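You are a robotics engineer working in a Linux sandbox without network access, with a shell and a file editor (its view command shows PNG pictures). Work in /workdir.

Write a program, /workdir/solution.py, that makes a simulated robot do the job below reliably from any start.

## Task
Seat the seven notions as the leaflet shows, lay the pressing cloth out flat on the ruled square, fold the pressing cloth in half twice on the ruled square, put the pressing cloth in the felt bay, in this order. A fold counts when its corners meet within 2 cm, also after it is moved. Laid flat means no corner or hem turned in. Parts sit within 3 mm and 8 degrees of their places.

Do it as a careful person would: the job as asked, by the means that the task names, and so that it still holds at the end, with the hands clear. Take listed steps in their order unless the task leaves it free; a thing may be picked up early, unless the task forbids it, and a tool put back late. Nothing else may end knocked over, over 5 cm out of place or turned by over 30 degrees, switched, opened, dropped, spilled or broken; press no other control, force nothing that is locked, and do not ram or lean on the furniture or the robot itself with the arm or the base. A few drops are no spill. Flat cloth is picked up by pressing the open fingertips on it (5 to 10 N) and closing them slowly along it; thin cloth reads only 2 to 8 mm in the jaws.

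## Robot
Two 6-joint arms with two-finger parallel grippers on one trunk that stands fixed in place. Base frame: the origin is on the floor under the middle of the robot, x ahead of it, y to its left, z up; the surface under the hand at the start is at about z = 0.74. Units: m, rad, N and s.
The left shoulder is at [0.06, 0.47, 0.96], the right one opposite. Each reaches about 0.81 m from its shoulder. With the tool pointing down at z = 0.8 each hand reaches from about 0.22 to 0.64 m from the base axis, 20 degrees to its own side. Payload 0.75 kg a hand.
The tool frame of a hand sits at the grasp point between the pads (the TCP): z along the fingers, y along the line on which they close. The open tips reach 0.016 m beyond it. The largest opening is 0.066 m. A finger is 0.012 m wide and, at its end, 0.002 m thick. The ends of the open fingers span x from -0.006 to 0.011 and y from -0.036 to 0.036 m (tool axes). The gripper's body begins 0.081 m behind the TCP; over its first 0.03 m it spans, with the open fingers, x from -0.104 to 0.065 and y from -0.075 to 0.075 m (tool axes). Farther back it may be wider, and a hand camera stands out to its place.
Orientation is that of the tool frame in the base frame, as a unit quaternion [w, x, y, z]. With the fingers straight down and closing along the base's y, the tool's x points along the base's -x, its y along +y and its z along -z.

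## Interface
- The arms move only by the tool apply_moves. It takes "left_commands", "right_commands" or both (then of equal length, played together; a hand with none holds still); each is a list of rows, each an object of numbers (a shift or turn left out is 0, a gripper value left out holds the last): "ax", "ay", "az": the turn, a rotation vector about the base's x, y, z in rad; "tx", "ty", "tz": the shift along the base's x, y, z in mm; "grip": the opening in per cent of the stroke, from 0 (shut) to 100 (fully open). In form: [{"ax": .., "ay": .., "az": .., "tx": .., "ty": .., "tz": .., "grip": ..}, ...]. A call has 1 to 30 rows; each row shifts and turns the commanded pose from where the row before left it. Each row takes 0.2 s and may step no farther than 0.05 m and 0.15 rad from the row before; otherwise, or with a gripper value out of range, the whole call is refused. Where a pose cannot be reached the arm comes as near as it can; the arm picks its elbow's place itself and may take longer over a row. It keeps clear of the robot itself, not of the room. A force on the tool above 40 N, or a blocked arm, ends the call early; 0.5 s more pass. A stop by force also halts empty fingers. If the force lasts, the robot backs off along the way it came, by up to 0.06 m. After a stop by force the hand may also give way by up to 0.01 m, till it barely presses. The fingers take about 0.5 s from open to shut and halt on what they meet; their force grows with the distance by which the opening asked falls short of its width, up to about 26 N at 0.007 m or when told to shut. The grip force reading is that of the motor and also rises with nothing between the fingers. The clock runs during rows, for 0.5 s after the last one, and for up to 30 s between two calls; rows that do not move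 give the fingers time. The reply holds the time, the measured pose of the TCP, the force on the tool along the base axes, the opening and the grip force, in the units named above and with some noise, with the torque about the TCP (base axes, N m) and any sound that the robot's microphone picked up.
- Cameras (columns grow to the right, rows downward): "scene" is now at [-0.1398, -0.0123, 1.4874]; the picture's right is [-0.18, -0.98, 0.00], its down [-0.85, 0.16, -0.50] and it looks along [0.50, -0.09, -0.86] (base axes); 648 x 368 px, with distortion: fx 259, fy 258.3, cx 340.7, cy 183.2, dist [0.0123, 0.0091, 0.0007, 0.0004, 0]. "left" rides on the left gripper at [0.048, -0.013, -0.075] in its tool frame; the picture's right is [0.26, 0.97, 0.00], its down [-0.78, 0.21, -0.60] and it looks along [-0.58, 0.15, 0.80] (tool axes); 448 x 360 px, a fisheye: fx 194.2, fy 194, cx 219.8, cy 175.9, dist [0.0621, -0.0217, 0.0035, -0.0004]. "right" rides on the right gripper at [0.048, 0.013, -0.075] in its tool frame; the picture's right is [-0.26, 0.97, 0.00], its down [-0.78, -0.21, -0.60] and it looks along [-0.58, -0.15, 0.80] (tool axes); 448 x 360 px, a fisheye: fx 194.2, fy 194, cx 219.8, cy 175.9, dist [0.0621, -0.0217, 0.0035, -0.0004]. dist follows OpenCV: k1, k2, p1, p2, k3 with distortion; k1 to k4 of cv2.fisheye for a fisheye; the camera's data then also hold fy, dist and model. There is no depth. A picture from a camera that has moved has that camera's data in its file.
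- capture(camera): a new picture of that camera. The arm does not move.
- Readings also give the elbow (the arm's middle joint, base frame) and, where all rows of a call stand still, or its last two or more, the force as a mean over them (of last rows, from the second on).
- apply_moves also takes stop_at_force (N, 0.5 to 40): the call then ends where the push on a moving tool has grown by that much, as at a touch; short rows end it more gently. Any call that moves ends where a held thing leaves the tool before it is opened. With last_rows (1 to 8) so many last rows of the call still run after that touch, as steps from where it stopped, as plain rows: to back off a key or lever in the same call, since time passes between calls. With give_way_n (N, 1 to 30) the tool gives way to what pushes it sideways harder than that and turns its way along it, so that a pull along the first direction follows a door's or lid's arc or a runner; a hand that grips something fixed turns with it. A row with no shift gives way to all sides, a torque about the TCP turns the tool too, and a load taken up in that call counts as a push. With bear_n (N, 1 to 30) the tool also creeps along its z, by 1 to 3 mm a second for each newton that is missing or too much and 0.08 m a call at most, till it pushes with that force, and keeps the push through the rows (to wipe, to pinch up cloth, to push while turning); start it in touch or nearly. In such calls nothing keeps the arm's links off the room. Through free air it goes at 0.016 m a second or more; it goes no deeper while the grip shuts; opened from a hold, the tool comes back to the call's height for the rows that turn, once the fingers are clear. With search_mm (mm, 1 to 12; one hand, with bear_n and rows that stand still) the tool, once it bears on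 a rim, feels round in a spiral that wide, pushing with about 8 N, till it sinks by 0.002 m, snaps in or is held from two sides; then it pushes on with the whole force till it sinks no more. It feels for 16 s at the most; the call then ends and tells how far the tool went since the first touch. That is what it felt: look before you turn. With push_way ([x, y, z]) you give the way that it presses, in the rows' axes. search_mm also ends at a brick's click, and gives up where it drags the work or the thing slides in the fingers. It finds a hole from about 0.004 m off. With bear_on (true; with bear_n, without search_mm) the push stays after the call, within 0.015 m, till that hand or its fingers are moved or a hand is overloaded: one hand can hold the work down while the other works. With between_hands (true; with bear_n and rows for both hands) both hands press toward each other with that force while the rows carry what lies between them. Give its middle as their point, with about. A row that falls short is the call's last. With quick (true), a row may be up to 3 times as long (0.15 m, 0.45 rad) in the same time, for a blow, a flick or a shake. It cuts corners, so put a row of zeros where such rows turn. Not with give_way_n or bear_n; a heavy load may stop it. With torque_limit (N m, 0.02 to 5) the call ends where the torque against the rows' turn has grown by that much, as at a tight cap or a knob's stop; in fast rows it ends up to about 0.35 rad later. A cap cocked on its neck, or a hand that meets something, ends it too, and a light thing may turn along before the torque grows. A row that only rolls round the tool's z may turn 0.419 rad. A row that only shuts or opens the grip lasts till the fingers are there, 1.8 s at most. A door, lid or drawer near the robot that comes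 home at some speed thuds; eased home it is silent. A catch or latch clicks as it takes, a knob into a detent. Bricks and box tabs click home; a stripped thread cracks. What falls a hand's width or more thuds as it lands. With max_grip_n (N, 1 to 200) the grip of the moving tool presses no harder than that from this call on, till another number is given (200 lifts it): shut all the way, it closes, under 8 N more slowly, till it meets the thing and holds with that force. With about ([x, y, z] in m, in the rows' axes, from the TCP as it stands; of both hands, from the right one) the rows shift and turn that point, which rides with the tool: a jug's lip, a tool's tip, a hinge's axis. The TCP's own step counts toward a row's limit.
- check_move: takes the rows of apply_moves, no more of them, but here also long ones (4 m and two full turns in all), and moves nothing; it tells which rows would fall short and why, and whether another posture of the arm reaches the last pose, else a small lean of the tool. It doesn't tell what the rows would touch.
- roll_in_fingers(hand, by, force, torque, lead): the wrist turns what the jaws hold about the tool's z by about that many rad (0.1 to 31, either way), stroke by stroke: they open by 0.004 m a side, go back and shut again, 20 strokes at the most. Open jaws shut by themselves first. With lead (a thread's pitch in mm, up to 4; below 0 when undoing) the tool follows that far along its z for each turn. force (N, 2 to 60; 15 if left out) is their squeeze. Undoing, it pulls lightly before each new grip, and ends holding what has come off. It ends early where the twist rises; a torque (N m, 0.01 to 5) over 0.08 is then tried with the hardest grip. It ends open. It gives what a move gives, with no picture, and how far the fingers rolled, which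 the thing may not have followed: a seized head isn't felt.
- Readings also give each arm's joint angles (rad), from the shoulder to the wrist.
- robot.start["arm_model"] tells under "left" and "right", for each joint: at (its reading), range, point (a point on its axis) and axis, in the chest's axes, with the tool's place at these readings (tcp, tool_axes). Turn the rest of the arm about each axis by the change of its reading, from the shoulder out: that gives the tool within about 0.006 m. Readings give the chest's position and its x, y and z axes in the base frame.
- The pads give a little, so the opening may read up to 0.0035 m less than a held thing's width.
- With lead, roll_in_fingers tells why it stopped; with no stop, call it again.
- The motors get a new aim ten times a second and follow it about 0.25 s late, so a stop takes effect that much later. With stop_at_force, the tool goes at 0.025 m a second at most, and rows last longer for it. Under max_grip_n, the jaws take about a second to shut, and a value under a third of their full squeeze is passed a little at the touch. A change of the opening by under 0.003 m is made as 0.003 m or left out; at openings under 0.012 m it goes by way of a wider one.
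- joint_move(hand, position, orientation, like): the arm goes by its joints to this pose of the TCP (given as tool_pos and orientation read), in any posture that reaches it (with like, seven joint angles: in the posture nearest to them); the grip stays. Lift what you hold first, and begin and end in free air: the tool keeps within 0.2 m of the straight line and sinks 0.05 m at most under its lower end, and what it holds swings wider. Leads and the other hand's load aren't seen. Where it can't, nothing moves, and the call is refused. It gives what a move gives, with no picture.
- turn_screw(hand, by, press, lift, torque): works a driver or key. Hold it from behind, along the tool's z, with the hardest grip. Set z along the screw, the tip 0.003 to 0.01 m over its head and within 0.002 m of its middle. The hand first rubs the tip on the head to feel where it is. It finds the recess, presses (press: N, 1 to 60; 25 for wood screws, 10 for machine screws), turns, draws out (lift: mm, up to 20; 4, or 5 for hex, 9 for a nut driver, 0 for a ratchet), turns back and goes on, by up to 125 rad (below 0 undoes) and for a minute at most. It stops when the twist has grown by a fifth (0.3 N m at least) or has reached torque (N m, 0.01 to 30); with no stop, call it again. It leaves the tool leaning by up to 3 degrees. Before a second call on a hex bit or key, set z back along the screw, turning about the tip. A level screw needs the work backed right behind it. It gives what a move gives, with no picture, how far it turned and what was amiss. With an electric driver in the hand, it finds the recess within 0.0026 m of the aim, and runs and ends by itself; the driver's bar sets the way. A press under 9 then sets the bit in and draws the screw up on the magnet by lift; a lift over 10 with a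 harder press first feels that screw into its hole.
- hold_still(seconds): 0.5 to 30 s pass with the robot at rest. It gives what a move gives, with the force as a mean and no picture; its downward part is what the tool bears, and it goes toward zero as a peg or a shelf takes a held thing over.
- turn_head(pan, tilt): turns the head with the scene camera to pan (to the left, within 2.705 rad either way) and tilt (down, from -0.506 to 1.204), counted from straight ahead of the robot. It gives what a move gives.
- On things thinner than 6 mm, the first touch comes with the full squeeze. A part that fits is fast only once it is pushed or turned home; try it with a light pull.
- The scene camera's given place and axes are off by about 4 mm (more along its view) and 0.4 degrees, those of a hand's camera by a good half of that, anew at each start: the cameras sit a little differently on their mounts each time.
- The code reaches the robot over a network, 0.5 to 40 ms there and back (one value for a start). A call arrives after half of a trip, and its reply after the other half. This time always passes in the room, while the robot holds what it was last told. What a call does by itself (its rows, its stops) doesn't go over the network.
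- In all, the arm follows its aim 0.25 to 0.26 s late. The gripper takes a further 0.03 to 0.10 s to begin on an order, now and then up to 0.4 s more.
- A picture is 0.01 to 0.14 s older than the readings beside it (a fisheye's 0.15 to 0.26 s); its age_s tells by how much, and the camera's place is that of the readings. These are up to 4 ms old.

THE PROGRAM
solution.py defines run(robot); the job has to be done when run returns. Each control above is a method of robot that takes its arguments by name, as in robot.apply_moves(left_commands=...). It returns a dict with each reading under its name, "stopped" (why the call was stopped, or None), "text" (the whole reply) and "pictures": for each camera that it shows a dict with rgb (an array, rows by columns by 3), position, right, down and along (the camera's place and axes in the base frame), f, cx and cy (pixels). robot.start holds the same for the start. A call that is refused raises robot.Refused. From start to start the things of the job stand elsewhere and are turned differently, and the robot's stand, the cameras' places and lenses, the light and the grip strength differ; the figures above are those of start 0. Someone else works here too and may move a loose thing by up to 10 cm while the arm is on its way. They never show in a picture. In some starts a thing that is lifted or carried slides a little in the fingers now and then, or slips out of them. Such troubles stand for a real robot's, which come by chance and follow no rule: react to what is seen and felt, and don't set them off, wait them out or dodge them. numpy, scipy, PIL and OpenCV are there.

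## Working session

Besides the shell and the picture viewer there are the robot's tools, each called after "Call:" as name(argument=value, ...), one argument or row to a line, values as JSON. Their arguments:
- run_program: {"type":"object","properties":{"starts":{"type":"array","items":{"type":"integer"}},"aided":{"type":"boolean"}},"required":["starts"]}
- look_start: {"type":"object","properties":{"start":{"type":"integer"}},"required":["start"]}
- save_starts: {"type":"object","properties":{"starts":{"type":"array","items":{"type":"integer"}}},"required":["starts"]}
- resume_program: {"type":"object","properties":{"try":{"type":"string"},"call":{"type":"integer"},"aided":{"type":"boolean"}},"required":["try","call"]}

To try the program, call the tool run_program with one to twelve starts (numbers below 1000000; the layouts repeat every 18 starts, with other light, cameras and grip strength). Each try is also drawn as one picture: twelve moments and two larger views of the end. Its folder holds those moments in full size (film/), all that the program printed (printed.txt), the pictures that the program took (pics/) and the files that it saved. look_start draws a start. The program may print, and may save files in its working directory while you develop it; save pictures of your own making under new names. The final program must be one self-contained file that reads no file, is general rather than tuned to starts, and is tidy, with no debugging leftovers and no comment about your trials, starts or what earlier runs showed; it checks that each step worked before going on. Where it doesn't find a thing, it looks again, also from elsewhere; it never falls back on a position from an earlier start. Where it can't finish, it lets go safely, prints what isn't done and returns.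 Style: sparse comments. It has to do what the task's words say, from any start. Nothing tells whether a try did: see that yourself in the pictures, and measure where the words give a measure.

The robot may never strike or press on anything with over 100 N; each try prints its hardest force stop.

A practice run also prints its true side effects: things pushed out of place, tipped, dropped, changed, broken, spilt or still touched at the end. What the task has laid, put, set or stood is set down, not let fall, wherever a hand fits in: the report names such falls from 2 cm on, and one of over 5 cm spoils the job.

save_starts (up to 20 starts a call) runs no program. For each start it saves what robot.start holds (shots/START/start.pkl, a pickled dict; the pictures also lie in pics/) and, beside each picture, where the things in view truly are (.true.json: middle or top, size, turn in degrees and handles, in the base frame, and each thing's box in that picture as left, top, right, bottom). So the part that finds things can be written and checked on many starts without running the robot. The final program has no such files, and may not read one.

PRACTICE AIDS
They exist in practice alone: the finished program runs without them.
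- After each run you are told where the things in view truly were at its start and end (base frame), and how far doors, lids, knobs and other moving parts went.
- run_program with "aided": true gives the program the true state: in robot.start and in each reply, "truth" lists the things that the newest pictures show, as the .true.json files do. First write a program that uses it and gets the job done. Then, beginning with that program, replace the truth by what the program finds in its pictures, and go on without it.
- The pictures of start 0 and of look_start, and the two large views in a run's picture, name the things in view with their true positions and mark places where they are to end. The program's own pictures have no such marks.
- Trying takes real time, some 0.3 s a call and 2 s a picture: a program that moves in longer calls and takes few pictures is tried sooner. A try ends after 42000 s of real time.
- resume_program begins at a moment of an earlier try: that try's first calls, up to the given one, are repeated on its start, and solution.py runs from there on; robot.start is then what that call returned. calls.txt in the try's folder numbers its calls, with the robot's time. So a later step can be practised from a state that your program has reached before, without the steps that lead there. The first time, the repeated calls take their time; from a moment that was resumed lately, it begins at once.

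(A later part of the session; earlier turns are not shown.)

```bash
cd /workdir; cat src/g_cloth.py
```

```text
INSET = 0.022
HALF_HOLD = 0.125
CHANCE = np.random.default_rng(0)


def surroundings(rig):
    leaflet = rig.mat * Pose([MAT[0] / 2, 0, 0], turn([0, 0.35, 0]))
    return [PLATFORM, Solid(leaflet, [0, -0.24, 0], [0.05, 0.26, 0.29])] + rig.fixtures


def touching(p, yaw, lean):
    """The pose in which both fingertips touch the level of p, on either side of it."""
    R = tool_axes(yaw, lean * heading(yaw)[:2])
    return Pose(p - R @ [0.001, 0, TIP] + UP * 0.005 * abs(np.sin(lean)), R)


def pinch_pose(arm, p, ridge, width, solids, stray=0.45):
    """The easiest pose that pinches up a ridge through p, with its cost; None if there is none."""
    ridge = arm.outward(p) + wrap(ridge - arm.outward(p), np.pi)
    options = sorted(((lean ** 2 + 3 * off ** 2 + 0.1 * (ridge + off - arm.outward(p)) ** 2, ridge + off, lean)
                      for off in np.linspace(-stray, stray, 7) for lean in np.radians(np.arange(-19, 39, 3.8))))
    for cost, yaw, lean in options:
        pose = touching(p, yaw, lean)
        if arm.reaches(pose) and clearance(pose, width, solids) > 0.005:
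            pose.cost = cost
            return pose
    return None


def corner_pose(arm, corner, solids):
    return pinch_pose(arm, at_height(corner.p + INSET * corner.inward, TABLE), bearing(corner.inward), 0.05, solids)


def holds_cloth(arm):
    return 0.0007 < arm.width < 0.012


def press(rig, poses, widths, load=6.5):
    above = {arm: pose.shifted(UP * 0.008) for arm, pose in poses.items()}
    rig.move({arm: [pose.shifted(UP * 0.03), pose] for arm, pose in above.items()}, 0.02, widths)
    rig.settle(above, 0.0015, 4)
    return rig.play({arm: [pose.shifted(UP * z) for z in (0.005, 0.002, 0, 0, 0)] for arm, pose in poses.items()},
                    loads=np.array([0, 0, 0, 0.5, 1]) * load)


def gather(rig, poses, width, load=6.5, pace=0.006):
    """Shuts the fingers along the cloth under pressure, which a stopped call takes off."""
    press(rig, poses, dict.fromkeys(poses, width), load)
    for _ in range(6):
        if rig.grip(dict.fromkeys(poses, 0.0), int(max(arm.width for arm in poses) / pace) + 1):
            return
        rig.play({arm: [arm.pose.shifted(UP * (pose.p[2] - arm.pose.p[2]))] * 2 for arm, pose in poses.items()}, loads=load)


def pinch(rig, poses, width):
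    """A narrow, light pinch takes the top layer alone, a wide one takes all that lies under the fingers."""
    gather(rig, poses, width, 130 * width)
    rig.move({arm: arm.pose.shifted(UP * 0.02) for arm in poses}, 0.008)
    return all(holds_cloth(arm) for arm in poses)


def survey(rig):
    rig.park(*rig.arms)
    rig.pause()
    return ClothMap(rig.scene(), rig.mat, free=rig.free)


def close_map(rig, arm, height=0.001):
    return ClothMap(look_on_mat(rig, arm), rig.mat, 0.001, height, rig.free)


def hover(rig, poses, width=OPENING):
    """Takes the hands to where their cameras have these poses' fingertips in clear view."""
    routes = {}
    for arm, pose in poses.items():
        spot = pose.shifted(UP * 0.075)
        routes[arm] = [arm.pose.shifted(UP * np.clip(0.86 - arm.pose.p[2], 0, 0.2)), spot.shifted(UP * 0.05), spot]
    rig.move(routes, 0.035, dict.fromkeys(poses, width))


def corner_near(rig, arm, p, within=0.03):
    corners = close_map(rig, arm).corners(p, within)
    return corners[0] if corners else None


def fingertip(arm, p, yaw=None):
    """The pose in which the shut fingers end at p."""
    lean = arm.lean_to_reach(p + UP * TIP) - np.clip((0.26 - p[0]) / 0.04, 0, 1) * np.array([0.25, 0])
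    R = tool_axes(arm.outward(p) if yaw is None else yaw, lean)
    return Pose(p - R @ [0.001, 0, TIP] + UP * 0.005 * np.sin(length(lean)), R)


def can_touch(arm, p):
    return length(arm.lean_to_reach(p + UP * TIP)) < 0.6 and p[0] > 0.21


def put_finger(rig, arm, p, load=6.0):
    pose = fingertip(arm, p)
    rig.go(arm, [arm.pose.shifted(UP * np.clip(0.84 - arm.pose.p[2], 0, 0.2)), pose.shifted(UP * 0.08),
                 pose.shifted(UP * 0.03)], width=0.0, within=0.003)
    return rig.play({arm: [pose.shifted(UP * z) for z in (0.022, 0.012, 0.005, 0.001, 0, 0)]},
                    loads=np.array([0, 0, 0, 0, 0.5, 1]) * load)


def stroke(rig, arm, route, load=6.0, step=0.012):
    points = np.concatenate([np.linspace(a, b, int(length(b - a) / step) + 2)[1:] for a, b in zip(route, route[1:])])
    poses = [fingertip(arm, p) for p in itertools.takewhile(lambda p: can_touch(arm, p), points)]
    return bool(poses) and rig.play({arm: poses}, loads=load)


def lift(rig, *arms, by=0.05):
    rig.move({arm: arm.pose.shifted(UP * by) for arm in arms}, 0.02)


def release_cloth(rig, arms, away=np.zeros(3)):
    """Lets go and lifts the hands, shutting them to feel whether cloth has clung to a finger."""
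    for width in (0.034, 0.05, OPENING):
        rig.let_go(arms, width)
        rig.move({arm: [arm.pose.shifted(away + UP * 0.025), arm.pose.shifted(2 * away + UP * 0.06)] for arm in arms}, 0.015)
        rig.grip(dict.fromkeys(arms, 0.0))
        arms = [arm for arm in arms if holds_cloth(arm)]
        if not arms:
            return
        rig.move({arm: arm.pose.shifted(-2 * away - UP * 0.055) for arm in arms}, 0.015)


def put_down(rig):
    """Lowers whatever cloth the hands hold and lets go of it."""
    arms = [arm for arm in rig.arms if arm.width < 0.014]
    low = {arm: arm.pose.shifted(UP * (TABLE + 0.025 - tip_of(arm)[2])) for arm in arms if holds_cloth(arm)}
    low = {arm: pose for arm, pose in low.items() if pose.p[2] < arm.pose.p[2] and pose(hand_points(0))[:, 2].min() > TABLE + 0.015}
    if low:
        rig.move(low, 0.015)
    if arms:
        release_cloth(rig, arms)


def slide(rig, route):
    """Draws the cloth along under a fingertip, with the arm that gets farthest and pulls rather than pushes."""
    def ease(arm):
        points = np.linspace(route[0], route[-1], 12)
        reached = len(list(itertools.takewhile(lambda p: can_touch(arm, p), points)))
        return reached - length(arm.lean_to_reach(route[-1] + UP * TIP))

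    arm = max(rig.arms, key=ease)
    if can_touch(arm, route[0]):
        rig.make_way(arm)
        if put_finger(rig, arm, route[0]):
            stroke(rig, arm, route)
        lift(rig, arm)


def shift_cloth(rig, local, shift):
    """Slides the cloth, known by points on it in the mat's frame, by its leading side."""
    across = np.abs((local - local.mean(0)) @ [shift[1], -shift[0]]) / length(shift)
    depth = local @ unit(shift)
    lane = across < max(0.03, across.min() + 0.01)
    start = local[lane & (depth > depth[lane].max() - 0.025)].mean(0) - 0.008 * unit(shift)
    end = np.clip(start + shift, [-0.17, 2 * rig.cloth_y - 0.17], [0.16, 0.2])
    gate = [[0.09, 0.15]] if start[1] > 0.22 else []
    slide(rig, [rig.mat([x, y, 0]) for x, y in [start] + gate + [end]])


def shift_corner(rig, corner, shift):
    """Slides a corner by the point nearest to it that a fingertip reaches."""
    spots = [at_height(corner.p + depth * corner.inward, TABLE) for depth in np.arange(0.04, 0.14, 0.01)]
    start = next((p for p in spots if any(can_touch(arm, p) for arm in rig.arms)), spots[-1])
    slide(rig, [start, start + shift])


def shake_out(rig, spots):
    """Pinches the cloth up at the first of these spots that a hand gets to and lays it trailing on the ruled square."""
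    for spot, arm in itertools.product(spots, rig.arms[::-1]):
        pose = pinch_pose(arm, spot, 0.0, 0.04, surroundings(rig), 1.5)
        if pose is not None:
            hover(rig, {arm: pose})
            look_on_mat(rig, arm)
            if pinch(rig, {arm: pose}, 0.04):
                route = [cloth_place(rig)([0, arm.side * y, z]) for y, z in ((-0.1, 0.36), (-0.04, 0.25), (0.13, 0.02))]
                rig.move({arm: [arm.over(p) for p in [spot + UP * 0.36] + route]}, 0.018)
            release_cloth(rig, [arm])
            return
    raise Failed("the cloth lies where the fingers do not get to it")


def bring_onto_mat(rig, middle, within):
    for _ in range(8):
        cloth = survey(rig)
        checks = find_checks(cloth.view, rig.mat)
        if checks is not None and rig.tray.local(checks.mean(0))[1] < 0.125:
            spots = sorted(checks, key=lambda p: length(p - rig.tray(BAY)))
            shake_out(rig, [at_height(p, rig.tray.p[2]) for p in spots[::20]])
        elif checks is not None:
            local = rig.mat.local(checks)[:, :2]
            shift = np.add(middle, [0, rig.cloth_y]) - (local.min(0) + local.max(0)) / 2
            if length(shift) < within:
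                return cloth
            shift_cloth(rig, local, shift * (1 + 0.015 / length(shift)))
    raise Failed("the cloth could not be brought onto the ruled square")


def held_at(rig, x, z, inward, half):
    """Both hands with a hem, x ahead of the middle of the ruled square and z above it.

    inward is the angle from the x axis at which the diagonals run into the cloth from the held corners.
    """
    poses = {}
    for arm in rig.arms:
        p = rig.mat([x, rig.cloth_y + arm.side * half, z])
        lean = arm.lean_to_reach(p + UP * 0.01, REACH + 0.005)
        lean = lean if length(lean) > 0.25 else 0.25 * heading(arm.outward(p))[:2]
        yaw = arm.outward(p) + np.clip(wrap(arm.twist - arm.side * inward - arm.outward(p)), -1.6, 1.6)
        R = tool_axes(yaw, lean)
        poses[arm] = Pose(p - R @ [0, 0, TIP - 0.004], R)
    return poses


def carry_hem(rig, stations, step=0.018):
    stations = [held_at(rig, *station) for station in stations]
    return rig.move({arm: [station[arm] for station in stations] for arm in rig.arms}, step)


def choose_pair(rig, cloth):
    """Two points of the outline for the left and right hand, and the shift that brings both within reach.

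    Neighbouring corners come first. Cloth that has been handled is doubled on the side by which it hung, so that
    side comes last, and chance keeps a choice that did not help from being made for ever.
    """
    solids, options = surroundings(rig), []
    room = max(0.0, rig.mat.local(cloth.plan.points[cloth.mask])[:, 0].min(initial=0) + 0.21)
    shifts = sorted((shift for shift in lattice(*[np.arange(-3, 4) * 0.03] * 2, [0]) if shift[0] >= -room), key=length)
    for pair in itertools.permutations(cloth.corners()[:6], 2):
        a, b = pair
        span = length(a.p - b.p)
        if not 0.06 < span < CLOTH + 0.02 or a.p[1] < b.p[1] - 0.04:
            continue
        doubt = a.misfit + b.misfit + (0 if a.next_to(b) else 0.7 + 3 * abs(span - 0.27))
        if rig.folded_side is not None:
            side = unit((a.p + b.p) / 2 - cloth.plan.points[cloth.mask].mean(0))
            doubt += 4 * abs(span - 0.28) + max(0.0, side @ rig.folded_side) ** 4 + 0.6 * CHANCE.random()
        for shift in shifts:
            moved = [Corner(corner.p + shift, corner.hems) for corner in pair]
            if length(shift) and any((np.abs(rig.mat.local(c.p)[:2]) > MAT / 2 - 0.02).any() for c in moved):
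                continue
            poses = [corner_pose(arm, corner, solids) for arm, corner in zip(rig.arms, moved)]
            if None not in poses:
                options.append((doubt + poses[0].cost + poses[1].cost + 6 * length(shift), a, b, shift))
                break
    return min(options, key=lambda option: option[0])[1:] if options else None


def take_corner(rig, arm, corner, solids):
    for width in [0.05] * 4 if rig.folded_side is None else (0.035, 0.039, 0.044, 0.05):
        pose = corner_pose(arm, corner, solids) or arm.over(at_height(corner.p, TABLE + TIP))
        hover(rig, {arm: pose})
        seen = corner_near(rig, arm, corner.p, 0.09)
        if seen is None:
            return False
        moved, corner = length(seen.p - corner.p), seen
        pose = corner_pose(arm, corner, solids)
        if moved > 0.035:
            continue
        if pose is None:
            return False
        if pinch(rig, {arm: pose}, width):
            arm.twist = yaw_and_lean(pose.R)[0] - bearing(corner.inward)
            return True
    return False


def take_two_corners(rig, a, b):
    """Takes the corners one after the other; the first is lifted aside to make room for the other hand."""
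    orders = []
    for (first, own), (second, other) in itertools.permutations(zip(rig.arms, (a, b))):
        aside = other.p + 0.235 * unit(unit(own.p - other.p) + [0, 1.2 * first.side, 0])
        if length(a.p - b.p) > 0.235 and a.p[1] - b.p[1] > 0.19:
            aside = own.p
        orders.append((length(aside - rig.mat.p), first, own, aside, second, other))
    _, first, own, aside, second, other = min(orders, key=lambda order: order[0])
    if not take_corner(rig, first, own, surroundings(rig)):
        return False
    if aside is not own.p:
        yaw = yaw_and_lean(first.pose.R)[0]
        rig.move({first: [first.over(p + UP * 0.06, yaw) for p in (own.p, aside)]}, 0.015)
    return take_corner(rig, second, other, surroundings(rig) + hand_solids(first.pose)) and holds_cloth(first)


def cloth_place(rig):
    """Where the spread cloth is to lie: on the ruled square, with its corners in reach."""
    return rig.mat * flat_pose(max(0.412 - rig.mat.p[0], -0.008), rig.cloth_y, 0, 0)


def draw_along(rig, paths):
    """Presses shut fingertips on the cloth and takes it along these paths."""
    starts = {arm: path[0] for arm, path in paths.items()}
    if any(length(arm.pose.p - start.p) > 0.06 for arm, start in starts.items()):
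        hover(rig, starts, 0.0)
    done = press(rig, starts, dict.fromkeys(starts, 0.0)) and rig.play(paths, loads=6.0)
    lift(rig, *paths)
    return done


def lay_out(rig, way):
    """Lets the cloth hang from both hands and lays it down trailing, away from the robot if way is 1."""
    inward = np.pi / 2 + way * np.pi / 4
    start = max(0.21 - rig.mat.p[0], -0.24) if way > 0 else -0.16
    end = way * rig.mat.local(cloth_place(rig).p)[0] + 0.132
    x = np.clip(rig.mat.local((rig.left.pose.p + rig.right.pose.p) / 2)[0], -0.1, 0.05)
    if not carry_hem(rig, [(x, 0.12, inward, 0.12)]):
        return False
    half = length(tip_of(rig.left) - tip_of(rig.right)) / 2
    if half < 0.108:
        carry_hem(rig, [(x, 0.12, inward, max(2 * half - 0.12, 0.05))])
    else:
        half = HALF_HOLD
    if not carry_hem(rig, [(x, 0.315, inward, half), (way * start, 0.31, inward, half)]):
        return False
    rig.pause(1.0)
    path = [(0, 0.285), (0.07, 0.245), (0.14, 0.175), (0.2, 0.1), (0.245, 0.045), (0.28, 0.018), (end - start, 0.01)]
    carry_hem(rig, [(way * (start + x), z, inward, half) for x, z in path], 0.014)
    return half == HALF_HOLD and all(tip_of(arm)[2] < TABLE + 0.04 for arm in rig.arms)


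def spread_pinches(rig, way):
    """Lets go of the laid cloth and draws the two pinched corners apart."""
    ahead, left = way * rig.mat.R[:, 0], rig.mat.R[:, 1]
    spots = {arm: at_height(tip_of(arm), TABLE) - 0.012 * ahead for arm in rig.arms}
    release_cloth(rig, rig.arms, 0.01 * ahead)
    paths = {arm: [fingertip(arm, spot + t * 0.016 * arm.side * left) for t in np.linspace(0, 1, 7)] for arm, spot in spots.items()}
    rig.move({arm: path[0].shifted(UP * 0.045) for arm, path in paths.items()})
    draw_along(rig, paths)


def close_look(rig, arm, corner):
    """The corner as the hand's camera shows it from above."""
    hover(rig, {arm: fingertip(arm, corner.p + 0.01 * corner.inward)})
    return close_map(rig, arm).square_corner(corner) or corner


def sweep_out(rig, arm, corner, pin):
    """Brushes a corner that is turned over outward, while the other hand holds the cloth down."""
    other = rig.right if arm is rig.left else rig.left
    put_finger(rig, other, pin)
    start, end = (corner.p + depth * corner.inward + UP * 0.0035 for depth in (2 * corner.short + 0.025, 0.012))
    pose = fingertip(arm, start)
    rig.go(arm, [pose.shifted(UP * 0.06), pose.shifted(UP * 0.02), pose], 0.02, width=0.013, within=0.001)
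    stroke(rig, arm, [start, end], 0, 0.005)
    rig.play({arm: [fingertip(arm, at_height(end, TABLE))] * 4}, loads=np.array([2, 5, 6, 6]))
    lift(rig, arm, other)
    rig.park(other)


def draw_out(rig, arm, corner, pin):
    """Pushes a pleat back off the tip that lies under it and draws that tip out, while the other hand holds the cloth down."""
    other = rig.right if arm is rig.left else rig.left
    put_finger(rig, other, pin, 8.0)
    start, deep, end = (at_height(corner.p + depth * corner.inward, TABLE) for depth in (corner.short - 0.012, corner.short + 0.024, 0.0))
    pose = fingertip(arm, start + UP * 0.004)
    rig.go(arm, [pose.shifted(UP * 0.06), pose.shifted(UP * 0.02), pose], 0.02, width=0.0, within=0.001)
    stroke(rig, arm, [start + UP * 0.004, deep + UP * 0.004], 0, 0.005)
    rig.play({arm: [fingertip(arm, deep)] * 4}, loads=np.array([2, 4, 5, 5]))
    stroke(rig, arm, [deep, end], 5.0, 0.005)
    lift(rig, arm, other)
    rig.park(other)


def sides_of(corners):
    """The lengths of the near, right, far and left side."""
    return np.array([length(a.p - b.p) for a, b in zip(corners, corners[1:] + corners[:1])])


def middle_of(corners):
    return at_height(np.mean([corner.p for corner in corners], 0), TABLE)


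def lengthwise(corners):
    return unit(corners[2].p + corners[3].p - corners[0].p - corners[1].p)


def square_up(rig, cloth):
    """Slides the spread cloth to its place under two fingertips; False if it lies there already."""
    corners = cloth.sheet()
    now = Pose(middle_of(corners), turn(UP * bearing(lengthwise(corners))))
    twist = now.twist_to(cloth_place(rig))
    if length(twist[:2]) < (0.025 if cloth.enclosed > 0.93 else 0.01) and abs(twist[5]) < 0.12:
        return False
    draw_along(rig, {arm: [fingertip(arm, now.nudged(1.1 * t * twist)([0, arm.side * (0.115 + min(0.004, 0.02 * t)), 0]))
                           for t in np.linspace(0, 1, 20)] for arm in rig.arms})
    return True


def smooth(rig):
    """The spread cloth once no corner is turned in; None if brushing does not get it flat."""
    swept, slides = np.zeros(4), 0
    while True:
        cloth = survey(rig)
        corners = cloth.sheet()
        if corners is None or cloth.area < 0.72 * CLOTH ** 2:
            return None
        if slides < 3 and square_up(rig, cloth):
            slides += 1
            continue
        for i in np.argsort([-corner.short for corner in corners]):
            arm, corner = rig.left if i in (0, 3) else rig.right, corners[i]
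            if corner.short > 0.008:
                rig.make_way(arm)
                corner = close_look(rig, arm, corner)
            if corner.short > (0.007, 0.011, 0.013)[int(swept[i])]:
                break
        else:
            return cloth if cloth.area > 0.9 * CLOTH ** 2 and cloth.dent(corners) < 0.014 else None
        if swept[i] == 2:
            return None
        swept[i] += 1
        sweep_out(rig, arm, corner, (corners[3 - i].p + corners[i ^ 1].p * 2 + corners[i ^ 2].p * 3) / 6)


def hang_and_lay(rig):
    cloth = bring_onto_mat(rig, [np.interp(rig.mat.p[0], [0.45, 0.5], [-0.025, -0.045]), -0.02], 0.025)
    for _ in range(3):
        pair = choose_pair(rig, cloth)
        if pair is None:
            shake_out(rig, [at_height(p, TABLE) for p in [c.p + INSET * c.inward for c in cloth.corners()] + list(cloth.rim[::40])])
            return False
        a, b, shift = pair
        if not length(shift):
            break
        for arm, corner in zip(rig.arms, (a, b)):
            if corner_pose(arm, corner, surroundings(rig)) is None:
                shift_corner(rig, corner, shift * 1.3)
        cloth = survey(rig)
    way = 1 if np.cross(b.p - a.p, a.inward + b.inward)[2] < 0 else -1
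    done = take_two_corners(rig, a, b) and lay_out(rig, way)
    rig.folded_side = way * rig.mat.R[:, 0]
    if done:
        spread_pinches(rig, way)
    else:
        put_down(rig)
    return done
```

```bash
cd /workdir; cat src/h_fold.py; cat src/d_cloth_sight.py
```

```text
TWO_LAYERS = 0.0005


def apart(poses, width=0.0):
    a, b = poses.values()
    return min(clearance(a, width, hand_solids(b)), clearance(b, width, hand_solids(a)))


class Crease:
    """Pinches up both ends of the middle line, lets the halves hang together and lays them down trailing."""

    WIDTH = 0.042
    DROP = 0.138

    def __init__(self, rig, left, right):
        self.rig = rig
        self.along = unit(at_height(right - left, 0))
        self.ahead = np.cross(UP, self.along)
        self.ends = {rig.left: at_height(left, TABLE), rig.right: at_height(right, TABLE)}
        self.finish = (rig.mat([max(0.285 - rig.mat.p[0], -0.125), 0, 0]) - (left + right) / 2) @ self.ahead
        self.start = (rig.mat([0.155, 0, 0]) - (left + right) / 2) @ self.ahead
        for least in np.arange(0.1, 0.7, 0.03):
            self.poses = {arm: self.astride(arm, least) for arm in rig.arms}
            if apart(self.poses, OPENING) > 0.02:
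                break

    def astride(self, arm, least):
        inward = arm.side * self.along
        poses = [touching(self.ends[arm] + 0.016 * inward, bearing(inward), lean) for lean in np.arange(least, 0.72, 0.03)]
        return next((pose for pose in poses if arm.reaches(pose, REACH)), poses[-1])

    def at(self, x, z, back=0.0):
        poses = {}
        for arm, pose in self.poses.items():
            tip = pose([0, 0, TIP]) + self.ahead * x + UP * z - arm.side * self.along * 0.002
            yaw, lean = yaw_and_lean(pose.R)
            for more in np.arange(0, 0.5, 0.02):
                R = tool_axes(yaw, lean + (more * heading(arm.outward(tip)) + back * self.ahead)[:2])
                poses[arm] = Pose(tip - R @ [0, 0, TIP], R)
                if arm.reaches(poses[arm]):
                    break
        return poses

    def carry(self, *stations):
        poses = [self.at(*station) for station in stations]
        return self.rig.move({arm: [station[arm] for station in poses] for arm in self.poses}, 0.012)

    def take(self):
        gather(self.rig, self.poses, self.WIDTH, 8.0)
        return self.carry((0, 0.03)) and all(map(holds_cloth, self.poses))

    def lay(self):
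        rig, drop = self.rig, self.DROP
        if not self.carry((0, drop + 0.02), (self.start, drop + 0.025, 0.38)):
            return False
        rig.pause(1.0)
        path = [(0.0, drop + 0.007), (0.4, drop - 0.011), (0.55, drop - 0.027), (0.71, 0.6 * drop), (0.86, 0.33 * drop),
                (0.96, 0.018), (1.0, 0.012)]
        done = self.carry(*[(self.start + (self.finish - self.start) * t, z, np.interp(t, [0.5, 1], [0.38, 0.2])) for t, z in path])
        rig.let_go(rig.arms, 0.03, 5)
        rig.move({arm: [arm.pose.shifted(UP * z - self.ahead * 0.012) for z in (0.04, 0.1)] for arm in rig.arms}, 0.015)
        return done


def first_fold(rig, whole):
    corners = whole.sheet()
    crease = Crease(rig, (corners[0].p + corners[3].p) / 2, (corners[1].p + corners[2].p) / 2)
    hover(rig, crease.poses)
    ends = []
    for arm, guess in crease.ends.items():
        close, inward = close_map(rig, arm), arm.side * crease.along
        cloth = close if close.view.sure and close.hem_near(guess, inward) is not None else whole
        hem = cloth.hem_near(guess, inward)
        if hem is None:
            return False
        ends.append(cloth.band_edge(hem, inward, whole.blue_side(crease.ahead)))
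    crease = Crease(rig, *ends)
    rig.folded_side = -crease.ahead
    return crease.take() and crease.lay()


def turn_strip(rig, cloth):
    """Turns the once folded cloth a quarter turn under two fingertips, so that its fold lies on the left."""
    corners = cloth.sheet()
    goal = rig.mat([max(0.412 - rig.mat.p[0], -0.015), 0.04 + rig.cloth_y, 0])
    centre = middle_of(corners)
    angle = wrap(bearing(rig.mat.R[:, 0]) - bearing(corners[0].p + corners[3].p - corners[1].p - corners[2].p))
    paths = {}
    for arm, corner, middle in zip(rig.arms, corners, (0.6, 0.2)):
        spot = at_height(corner.p + np.array([0.04, 0.035]) @ corner.hems[::-arm.side], TABLE)
        paths[arm] = [fingertip(arm, centre + (goal - centre) * min(1, 1.6 * t)
                                + turn(UP * angle * t) @ (spot - centre) * (1 + 0.02 * min(1, 4 * t)),
                                arm.outward(spot) + angle * (t - middle)) for t in np.linspace(0, 1, 28)]
    rig.folded_side = rig.mat.R[:, 1]
    return draw_along(rig, paths)


def pinch_edge(rig, spots, bite, shut, lean, load, thickness):
    """Closes on hems from outside while the finger on the cloth stays put, which keeps the layers together.

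    spots gives each hand its point on the hem, the direction into the cloth and its yaw. The hand tilts by the
    thickness of the layers, so that the outer finger skims the mat, and less if that finger sticks.
    """
    def at(arm, width):
        p, inward, yaw = spots[arm]
        p = at_height(p, TABLE + thickness / 2) + inward * (bite + 0.004 * (1 - width / OPENING) - width / 2)
        tilt = turn(np.cross(inward, UP) * thickness / max(width, 0.02))
        return Pose(p - tilt @ p, tilt) * touching(p, yaw, lean)

    poses = {arm: at(arm, OPENING) for arm in spots}
    hover(rig, poses)
    for arm in spots:
        look_on_mat(rig, arm)
    if not press(rig, poses, dict.fromkeys(spots, OPENING), load):
        return False
    for _ in range(4):
        width = max(arm.width for arm in spots)
        widths = np.linspace(width, shut, int(abs(width - shut) / 0.004) + 2)[1:]
        if rig.play({arm: [at(arm, width) for width in widths] for arm in spots}, dict.fromkeys(spots, widths), load, stop_at_force=20):
            return True
        thickness -= 0.001
    return False


def look_down(rig, p, ahead, height=0.001):
    """The cloth round p as the right camera shows it from above."""
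    rig.make_way(rig.right)
    spot = at_height(p, TABLE + 0.06) - ahead * np.clip(p[0] - 0.46, 0, 0.06)
    hover(rig, {rig.right: fingertip(rig.right, spot, bearing(ahead))})
    return close_map(rig, rig.right, height)


def loose_corner(rig, p, inward, height=0.001):
    """Where the corners on the strip's right side lie, seen from close by; inward runs along the strip."""
    ahead = inward * np.sign(inward @ rig.mat.R[:, 0])
    cloth, left = look_down(rig, p, ahead, height), np.cross(UP, ahead)
    for way, along in ((left, 0.025 * inward), (inward, 0.016 * left)):
        hem = cloth.hem_near(p + along, way, 0.011)
        p = p if hem is None else hem - along
    return at_height(p, TABLE)


class SideGrip:
    """Hands that point in from their own sides and take cloth by its faces, with one finger under it."""

    LEANS = {"left": 1.0, "right": 1.08}
    SHUT_LEAN = 0.82

    def __init__(self, rig, arms, ahead):
        self.rig, self.ahead = rig, ahead
        self.inward = {arm: arm.side * np.cross(ahead, UP) for arm in arms}

    def leaning(self, arm, tip, lean, width=0.0, page=0.0, swing=0.0):
        """The pose with the lower fingertip at tip, rolled over by the angle page and swung ahead."""
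        R = turn(UP * arm.side * swing) @ tool_axes(bearing(self.ahead) + arm.side * page, lean * self.inward[arm][:2])
        return Pose(tip + R[:, 1] * np.sign(R[2, 1]) * width / 2 - R @ [0, 0, TIP], R)

    def under(self, edges, depth, z, width=OPENING):
        return {arm: self.leaning(arm, edges[arm] + depth * way + UP * z,
                                  np.interp(width, [0.01, OPENING], [self.SHUT_LEAN, self.LEANS[arm.name]]), width)
                for arm, way in self.inward.items()}

    def scoop(self, edges, entry):
        rig, widths = self.rig, np.linspace(OPENING, 0, 15)[1:]
        rig.move(self.under(edges, -0.016, 0.009), 0.02)
        rig.settle(self.under(edges, -0.01, entry[0][1] + 0.0005), 0.001)
        for depth, z in entry:
            rig.move(self.under(edges, depth, z), 0.003)
        rig.settle(self.under(edges, depth, z), 0.003)
        poses = [self.under(edges, depth, z + (OPENING - width) * 0.1, width) for width in widths]
        rig.play({arm: [pose[arm] for pose in poses] for arm in edges}, dict.fromkeys(edges, widths))
        rig.grip(dict.fromkeys(edges, 0.0))

    def give_up(self):
        self.rig.let_go(self.inward, 0.016, 2)
        self.rig.move({arm: [arm.pose.shifted(UP * z - way * out) for out, z in ((0.035, 0.004), (0.04, 0.07))]
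                       for arm, way in self.inward.items()}, 0.008)


class Page(SideGrip):
    """Takes the near end of the strip from both sides and turns it onto the far end."""

    FROM_END = 0.017
    ENTRY = [(0.003, 0.003), (0.009, 0.003), (0.009, 0.008), (0.018, 0.0035)]
    ARCH = 0.024

    def raise_end(self, near):
        """Arches the end, which then stays clear of the mat."""
        rig = self.rig
        spots = {arm: (near[arm] + 0.014 * way, self.ahead, bearing(way)) for arm, way in self.inward.items()}
        pinch_edge(rig, spots, 0.057, self.ARCH, 0.55, 4.0, TWO_LAYERS)
        rig.move({arm: arm.pose.shifted(UP * 0.004) for arm in rig.arms}, 0.004)
        rig.let_go(rig.arms, self.ARCH + 0.02, 2)
        lift(rig, *rig.arms)

    def take(self, near):
        edges = {arm: p + (0.014 + self.FROM_END) * self.ahead for arm, p in near.items()}
        hover(self.rig, self.under(edges, -0.02, 0))
        for arm, way in self.inward.items():
            tip = close_map(self.rig, arm).outermost(edges[arm] - self.FROM_END * self.ahead, unit(2 * self.ahead + way), 0.04)
            if tip is None:
                return False
            edges[arm] = at_height(tip - 0.003 * way, TABLE) + self.FROM_END * self.ahead
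        self.scoop(edges, self.ENTRY)
        return True

    def is_held(self):
        """Whether each hand has two flat layers, neither fewer nor a bunch."""
        return all(0.0016 < arm.width < 0.004 for arm in self.rig.arms)

    def landing(self, before, near, far):
        """Draws the strip taut, which tells where it is held, and gives the points at which the fingertips must land."""
        rig, ahead = self.rig, self.ahead
        pulled, ends = {}, {}
        for arm, way in self.inward.items():
            tip = at_height(tip_of(arm), TABLE + 0.009)
            pulled[arm] = self.leaning(arm, tip - ahead * min((tip - near[arm]) @ ahead - 0.008, tip[0] - 0.27), self.SHUT_LEAN)
        rig.move(pulled, 0.004)
        rig.pause()
        after = ClothMap(rig.scene(), rig.mat, free=rig.free)
        for arm, way in self.inward.items():
            tip, shift = at_height(tip_of(arm), TABLE), after.shift_since(before, far[arm] + 0.03 * (way - ahead))
            hem = after.hem_near(tip + 0.06 * ahead - 0.015 * way, way)
            depth = 0.015 if hem is None else np.clip((tip - hem) @ way - 0.004, 0.01, 0.02)
            overhang = np.clip(CLOTH - 0.002 - (far[arm] + shift - tip) @ ahead, 0.008, 0.035)
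            ends[arm] = far[arm] + shift + depth * way - ahead * (overhang - 0.004)
        return ends

    def arc(self, arm, end, swing, roll):
        start, pages = at_height(tip_of(arm), TABLE) + 0.002 * self.inward[arm], np.linspace(0, np.pi, 50)[1:]
        return [self.leaning(arm, start + (end - start) * t + UP * (0.012 * (1 - t) + 0.088 * np.sin(page)),
                             self.SHUT_LEAN + 0.13 * t + 0.3 * np.sin(page), 0, roll * page / np.pi, swing * t ** 2)
                for page, t in zip(pages, (1 - np.cos(pages)) / 2)]

    def turn_onto(self, ends):
        rig, paths, releases = self.rig, {}, {}
        widths = np.linspace(0, 0.016, 4)[1:]
        excess = length(ends[rig.left] - ends[rig.right]) - length(tip_of(rig.left) - tip_of(rig.right)) + 0.004
        for arm, share, height in zip(rig.arms, (0.85, 0.15), (0.018, 0.013)):
            end = ends[arm] + share * max(excess, 0) * self.inward[arm] + UP * height
            swing = next((swing for swing in np.arange(0, 0.8, 0.05)
                          if arm.reaches(self.leaning(arm, end, 0.95, 0, np.pi, swing), REACH)), 0.8)
            q = arm.q
            for pose in self.arc(arm, end, swing, np.pi)[::4]:
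                q = arm.solve(pose, q)
            roll = np.pi - max(0, abs(q[-1]) + 0.12 - arm.limits[-1, 1])
            paths[arm] = self.arc(arm, end, swing, roll)
            releases[arm] = [self.leaning(arm, end, 0.95, width, roll, swing) for width in widths]
        done = rig.play(paths) and all(map(holds_cloth, rig.arms))
        rig.settle({arm: path[-1] for arm, path in paths.items()}, 0.002, 2)
        rig.play(releases, dict.fromkeys(rig.arms, widths))
        rig.let_go(rig.arms, widths[-1], 1)
        rig.move({arm: [path[-1].shifted(shift) for shift in (0.03 * back + UP * 0.003, 0.04 * back + UP * 0.08)]
                  for arm, path in releases.items() for back in [-unit(at_height(arm.pose.R[:, 2], 0))]}, 0.008)
        rig.play({arm: [arm.true(arm.q * [1, 1, 1, 1, 1, 1 - t]) for t in np.linspace(0, 0.8, 18)] for arm in rig.arms})
        return done


def second_fold(rig, cloth):
    corners = cloth.sheet()
    ahead, too_near = lengthwise(corners), 0.262 - min(corner.p[0] for corner in corners)
    if too_near > 0.014:
        return slide_folded(rig, middle_of(corners) + 0.04 * ahead, middle_of(corners) + (0.05 + too_near) * ahead)
    page = Page(rig, rig.arms, ahead)
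    far = {rig.left: at_height(corners[3].p, TABLE), rig.right: loose_corner(rig, corners[2].p, -ahead)}
    near = {rig.left: at_height(corners[0].p, TABLE), rig.right: loose_corner(rig, corners[1].p, ahead)}
    page.raise_end(near)
    if not page.take(near):
        return False
    ends = page.landing(cloth, near, far)
    if page.is_held():
        rig.folded_side = -ahead
        return page.turn_onto(ends)
    page.give_up()
    return False


def draw_taut(rig, cloth):
    """Holds the folded cloth down at its closed corner and strokes the layers toward the loose one."""
    def at(arm, p):
        R = tool_axes(0.0, [0.15, -0.55 * arm.side])
        return Pose(at_height(p, TABLE + 0.004) - R @ [0, 0, TIP], R)

    closed, loose = (corner.p for corner in cloth.sheet()[::2])
    way, done = unit(loose - closed), True
    starts = {rig.left: at(rig.left, closed + 0.03 * way), rig.right: at(rig.right, loose - 0.06 * way)}
    hover(rig, starts, 0.0)
    for arm, load in zip(rig.arms, (7.0, 2.0)):
        done = done and press(rig, {arm: starts[arm]}, {arm: 0.0}, load)
    if done:
        rig.play({rig.right: [at(rig.right, loose - d * way) for d in np.arange(0.056, 0.018, -0.004)]}, loads=2.0)
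    lift(rig, *rig.arms)


def slide_folded(rig, start, end, angle=0.0):
    """Slides folded cloth under the right hand's open fingers and then turns it."""
    def at(p, yaw):
        poses = [touching(at_height(p, TABLE + 0.002), yaw, lean) for lean in np.arange(0, 0.75, 0.01)]
        return next((pose for pose in poses if arm.reaches(pose, REACH - 0.008)), poses[-1])

    arm = rig.right
    yaw, end = arm.outward(start), at_height(end, TABLE + 0.002)
    path = [at(p, yaw) for p in np.linspace(start, end, int(length(end - start) / 0.007) + 2)]
    path += [touching(end, yaw + angle * t, 0) for t in np.linspace(0, 1, int(abs(angle) / 0.08) + 1)[1:]]
    hover(rig, {arm: path[0]})
    done = press(rig, {arm: path[0]}, {arm: OPENING}) and rig.play({arm: path}, loads=6.0)
    lift(rig, arm)
    return done
CLOTH = 0.3
CHECK = CLOTH / 8
BAND = 0.0165
UNMATCHED = 1.1


def tints(rgb):
    """How green and how blue each pixel is, whatever its brightness."""
    r, g, b = np.moveaxis(rgb, -1, 0)
    level = (r + g + b) / 3 + 10
    return (g - (r + b) / 2) / level, (b - r) / level


def soft_step(x, width):
    return 0.5 + 0.5 * np.tanh(x / width)


def stripes(u, width):
    """1 on the gingham's blue bands; u runs from a hem that begins with a white one."""
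    return soft_step(BAND / 2 - np.abs(wrap(u + BAND / 2, CHECK)), width)


def find_checks(view, mat):
    """Where the cloth's blue checks lie, on the ruled square or off it."""
    plan = Plan(mat.p[0] + np.array([-0.25, 0.3]), mat.p[1] + np.array([-0.56, 0.7]), 0.003, TABLE + 0.008)
    rgb = plan.draw(view, blur(view.rgb, 0.6))
    blue, level = tints(rgb)[1].astype(np.float32), rgb.mean(-1)
    blue = np.where(level > 0.4 * np.median(level), np.maximum(blue, 0), 0).astype(np.float32)
    checks = (cv2.morphologyEx(blue, cv2.MORPH_TOPHAT, disc(6)) > 0.17) & (blue > 0.22)
    checks &= cv2.dilate(level, disc(5)) > 1.1 * np.median(level)
    count, parts = cv2.connectedComponents(cv2.dilate(checks.astype(np.uint8), disc(6)))
    spots = cv2.connectedComponents(checks.astype(np.uint8))[1]
    votes = [0] + [len(np.unique(spots[checks & (parts == i)])) for i in range(1, count)]
    return plan.points[checks & (parts == np.argmax(votes))] if max(votes) >= 6 else None


def pink_tray_edge(view, mat):
    """How far left of the middle of the ruled square the notions tray begins."""
    plan = Plan(mat.p[0] + np.array([-0.17, 0.02]), mat.p[1] + np.array([0.12, 0.27]), 0.002, TABLE + 0.01)
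    green, blue = tints(plan.draw(view, blur(view.rgb, 0.8)))
    pink = cv2.morphologyEx((green / 2 + 0.75 * blue < -0.06).astype(np.uint8), cv2.MORPH_OPEN, disc(4)) > 0
    return min(mat.local(plan.points[pink])[:, 1], default=0.27) - 0.003


class Corner:
    """Where two hems meet; blue tells for each whether it begins with a blue band."""

    def __init__(self, p, hems, blue=(0, 0), misfit=0.0):
        self.p, self.hems, self.blue, self.misfit = p, hems, blue, misfit
        self.inward = unit(unit(hems).sum(0))
        self.tip = p

    @property
    def short(self):
        return (self.tip - self.p) @ self.inward

    def next_to(self, other):
        return max(self.misfit, other.misfit) < UNMATCHED and (sum(self.blue) + sum(other.blue)) % 2 == 1


class ClothMap:
    """The cloth on the ruled square, seen from above; free is the span of y that the trays leave uncovered."""

    def __init__(self, view, mat, cell=0.0015, height=0.001, free=(-1, 1)):
        self.view, self.mat = view, mat
        self.plan = plan = Plan(mat.p[0] + np.array([-0.24, 0.24]), mat.p[1] + np.array([-0.25, 0.25]), cell, TABLE + height)
        rgb = plan.draw(view, blur(view.rgb, 0.5))
        green, blue = tints(rgb)
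        level = rgb.mean(-1)
        local = mat.local(plan.points)
        self.on_mat = (np.abs(local[..., :2]) < MAT / 2 - 0.003).all(-1) & (free[0] < local[..., 1]) & (local[..., 1] < free[1])
        bare = self.on_mat & (green > 0.11) & (level > 50)
        bright, tint = (np.median(level[bare]), np.median(green[bare])) if bare.sum() > 100 else (150, 0.16)
        self.seen = cv2.erode((level > np.where(blue > 0.35, 0.22, 0.42) * bright).astype(np.uint8), disc(2)) > 0
        unruled = cv2.morphologyEx(np.where(self.seen, green, 0).astype(np.float32), cv2.MORPH_CLOSE, disc(2))
        self.cover = np.clip((0.75 - unruled / tint) / 0.55, 0, 1)
        self.blue = np.clip(blue * self.cover, -0.1, 1).astype(np.float32)
        checks = (self.blue > 0.25) & self.seen & (self.cover > 0.5)
        beyond = cv2.dilate(checks.astype(np.uint8), disc(int(0.02 / cell))) > 0
        mask = np.where(self.on_mat, self.cover > 0.5, beyond) & self.seen
        count, parts = cv2.connectedComponents(cv2.morphologyEx(mask.astype(np.uint8), cv2.MORPH_OPEN, disc(2)))
        votes = np.bincount(parts[checks & self.on_mat], minlength=count) * (np.arange(count) > 0)
        self.mask = ndimage.binary_fill_holes((votes > 0.15 * votes.max())[parts])
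        self.area = self.mask.sum() * cell ** 2
        self.layers = np.dstack([self.cover, self.blue, self.seen, self.seen & self.on_mat]).astype(np.float32)
        rim = self.mask & ~ndimage.binary_erosion(self.mask)
        self.rim = plan.points[rim & ndimage.binary_erosion(self.seen & self.on_mat, iterations=2)]
        self.enclosed = len(self.rim) / max(rim.sum(), 1)

    def sheet(self):
        """The four corners of spread or folded cloth: near left, near right, far right, far left."""
        if self.area < 0.012:
            return None
        box = cv2.boxPoints(cv2.minAreaRect((1e3 * self.plan.points[self.mask][:, :2]).astype(np.float32))) / 1e3
        box = np.c_[box, np.full(4, self.plan.z)]
        box = box[np.argsort([(bearing(self.mat.R.T @ (p - box.mean(0))) - np.pi / 2) % (2 * np.pi) for p in box])]
        guesses = [Corner(p, unit([box[(i + 1) % 4] - p, box[i - 1] - p]), misfit=np.inf) for i, p in enumerate(box)]
        return [self.square_corner(guess) or guess for guess in guesses]

    def dent(self, corners):
        """How far the outline strays inside the straight sides between these corners."""
        sides = np.float32([1e3 * corner.p[:2] for corner in corners])
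        return max(cv2.pointPolygonTest(sides, tuple(1e3 * p[:2]), True) for p in self.rim) / 1e3

    def square_corner(self, guess, start=0.035):
        """Where the hems near a guessed corner would meet, and the tip that the cloth has there."""
        p, hems = guess.p, unit(guess.hems)
        for band in (0.04, 0.02, 0.012):
            along = np.linalg.solve(hems[:, :2].T, (self.rim - p)[:, :2].T)
            lines = []
            for u, v in (along, along[::-1]):
                near = (u > start) & (u < start + 0.08) & (np.abs(v) < band) & (v < u - 0.01)
                if near.sum() < 8 or np.ptp(u[near]) < 0.02:
                    return None
                slope = np.cov(u[near], v[near])[0, 1] / (np.var(u[near]) + 0.007 ** 2)
                lines.append((slope, v[near].mean() - slope * u[near].mean()))
            (a, b), (c, d) = lines
            p = p + np.linalg.solve([[1, -c], [-a, 1]], [d, b]) @ hems
            hems = unit(np.array([[1, a], [c, 1]]) @ hems)
        corner = Corner(p, hems)
        corner.tip = self.tip(corner, 0.07)
        return None if corner.tip is None else corner

    def tip(self, corner, within):
        """The outline's outermost point near a corner."""
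        near = self.rim[length(self.rim - corner.p) < within]
        depth = near @ corner.inward
        return near[depth < depth.min() + 0.002].mean(0) if len(near) > 5 else None

    def outermost(self, p, inward, within):
        near = self.plan.points[self.mask & (length(self.plan.points - p) < within)]
        return near[near @ inward < (near @ inward).min() + 0.0015].mean(0) if len(near) > 50 else None

    def hem_near(self, p, inward, within=0.02):
        """The point of the outline that lies inward or outward of p."""
        u, v = ((self.rim - p) @ np.c_[np.cross(UP, inward), inward]).T
        near = (np.abs(u) < within) & (np.abs(v) < 0.03)
        return at_height(p + inward * np.median(v[near]), TABLE) if near.sum() > 10 else None

    def shift_since(self, earlier, p):
        """How far the cloth that lay round p on the earlier map has moved."""
        centre = self.plan.index(p)
        patch, field = (np.dstack([cv2.getRectSubPix(np.float32(layer * cloth.mask), (size, size), tuple(map(float, centre)))
                                   for layer in (cloth.cover, cloth.blue)]) for cloth, size in ((earlier, 55), (self, 99)))
        best = cv2.minMaxLoc(cv2.matchTemplate(field, patch, cv2.TM_SQDIFF))[2]
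        return self.plan.point(centre + best - 22) - self.plan.point(centre)

    def blue_side(self, way):
        """This direction or its opposite, whichever leads to the hem that begins with a blue band."""
        border = self.mask & ~ndimage.binary_erosion(self.mask, disc(int(0.012 / self.plan.cell)))
        u = (self.plan.points[border] - self.plan.points[self.mask].mean(0)) @ way
        return way * np.sign(self.blue[border][u > 0.11].mean() - self.blue[border][u < -0.11].mean())

    def band_edge(self, p, inward, blue_side):
        """The nearest point along the hem at which a blue band ends toward the blue side, as one does in its middle."""
        along = np.cross(UP, inward) * np.sign(np.cross(UP, inward) @ blue_side)
        u, v = lattice(np.arange(-CHECK, CHECK, 0.001), np.arange(0.002, 0.002 + CHECK, 0.002)).T
        _, blue, seen, _ = sample(self.layers, self.plan.index(p + np.outer(u, along) + np.outer(v, inward))).T
        waves = np.array([np.ones_like(u)] + [f(2 * np.pi * t / CHECK) for t in (u, v) for f in (np.cos, np.sin)])
        _, a, b, _, _ = np.linalg.lstsq((waves * seen).T, blue * seen, rcond=None)[0]
        return p + along * wrap(np.arctan2(b, a) * CHECK / (2 * np.pi) + BAND / 2, CHECK) * (np.hypot(a, b) > 0.04)

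    def corners(self, near=None, within=np.inf):
        """The outline's points, those first that look most like the cloth's own corners."""
        found = []
        reach = int(0.02 / self.plan.cell)
        for outline in cv2.findContours(self.mask.astype(np.uint8), cv2.RETR_EXTERNAL, cv2.CHAIN_APPROX_NONE)[0]:
            points = self.plan.point(outline[:, 0])
            a, b = (unit(unit(np.roll(points, k, 0) - points) + unit(np.roll(points, 2 * k, 0) - points)) for k in (reach, -reach))
            sharp = ndimage.gaussian_filter1d((a * b).sum(1), 2, mode="wrap")
            inside = sample(self.mask.astype(np.float32), self.plan.index(points + 0.008 * unit(a + b))) > 0.5
            for i in np.flatnonzero((sharp == ndimage.maximum_filter1d(sharp, reach, mode="wrap")) & (sharp > -0.75) & inside):
                if near is None or length(points[i] - near) < within:
                    found.append(self.match(points[i], unit(a[i] + b[i])))
                    found[-1].misfit += max(0.0, -0.3 - sharp[i])
        return sorted(found, key=lambda c: c.misfit + (0 if near is None else length(c.p - near)))

    def match(self, p, inward):
        """Fits the gingham's corner patterns to the outline's point p and keeps the best."""
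        u, v = np.meshgrid(*[np.arange(-0.009, 0.056, 0.003)] * 2)
        weight = np.exp(-(np.maximum(u, 0) ** 2 + np.maximum(v, 0) ** 2) / (2 * 0.035 ** 2))
        soft = np.clip(1.0 * length(p - self.view.pose.p) / self.view.focal[0], 0.002, 0.004)
        wedge = soft_step(u, soft) * soft_step(v, soft)
        inner = weight * soft_step(u - 0.002, 0.001) * soft_step(v - 0.002, 0.001)
        angles = bearing(inward) + np.array([np.pi / 4, -np.pi / 4])

        def frame(x):
            return p - 0.002 * inward + np.r_[x[:2] * 0.005, 0], heading(angles + 0.15 * x[2:4]) * (1 + 0.07 * x[4:, None])

        def misses(x, pattern):
            origin, hems = frame(x)
            cover, blue, seen, known = np.moveaxis(sample(self.layers, self.plan.index(
                origin + u[..., None] * hems[0] + v[..., None] * hems[1])), -1, 0)
            w = inner * seen + 1e-6
            blue, pattern = (z - np.average(z, weights=w) for z in (blue, pattern))
            blue, pattern = (z / np.sqrt((w * z * z).sum() + 1e-4) for z in (blue, pattern))
            outline = np.where(known > 0.5, cover - wedge, 0.25) * np.sqrt(weight / weight.sum()) * 5
            return np.r_[outline.ravel(), (1.3 * np.sqrt(w) * (blue - pattern)).ravel(), 0.1 * x]

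        best = Corner(*frame(np.zeros(6)), misfit=UNMATCHED)
        for blue in itertools.product((0, 1), repeat=2):
            a, b = (stripes(z - BAND * k, soft) for z, k in zip((u, v), blue))
            x, cost = descend(lambda x: misses(x, a * b + 0.2 * (a + b)), np.zeros(6))
            if cost < best.misfit:
                best = Corner(*frame(x), blue, cost)
        return best
```

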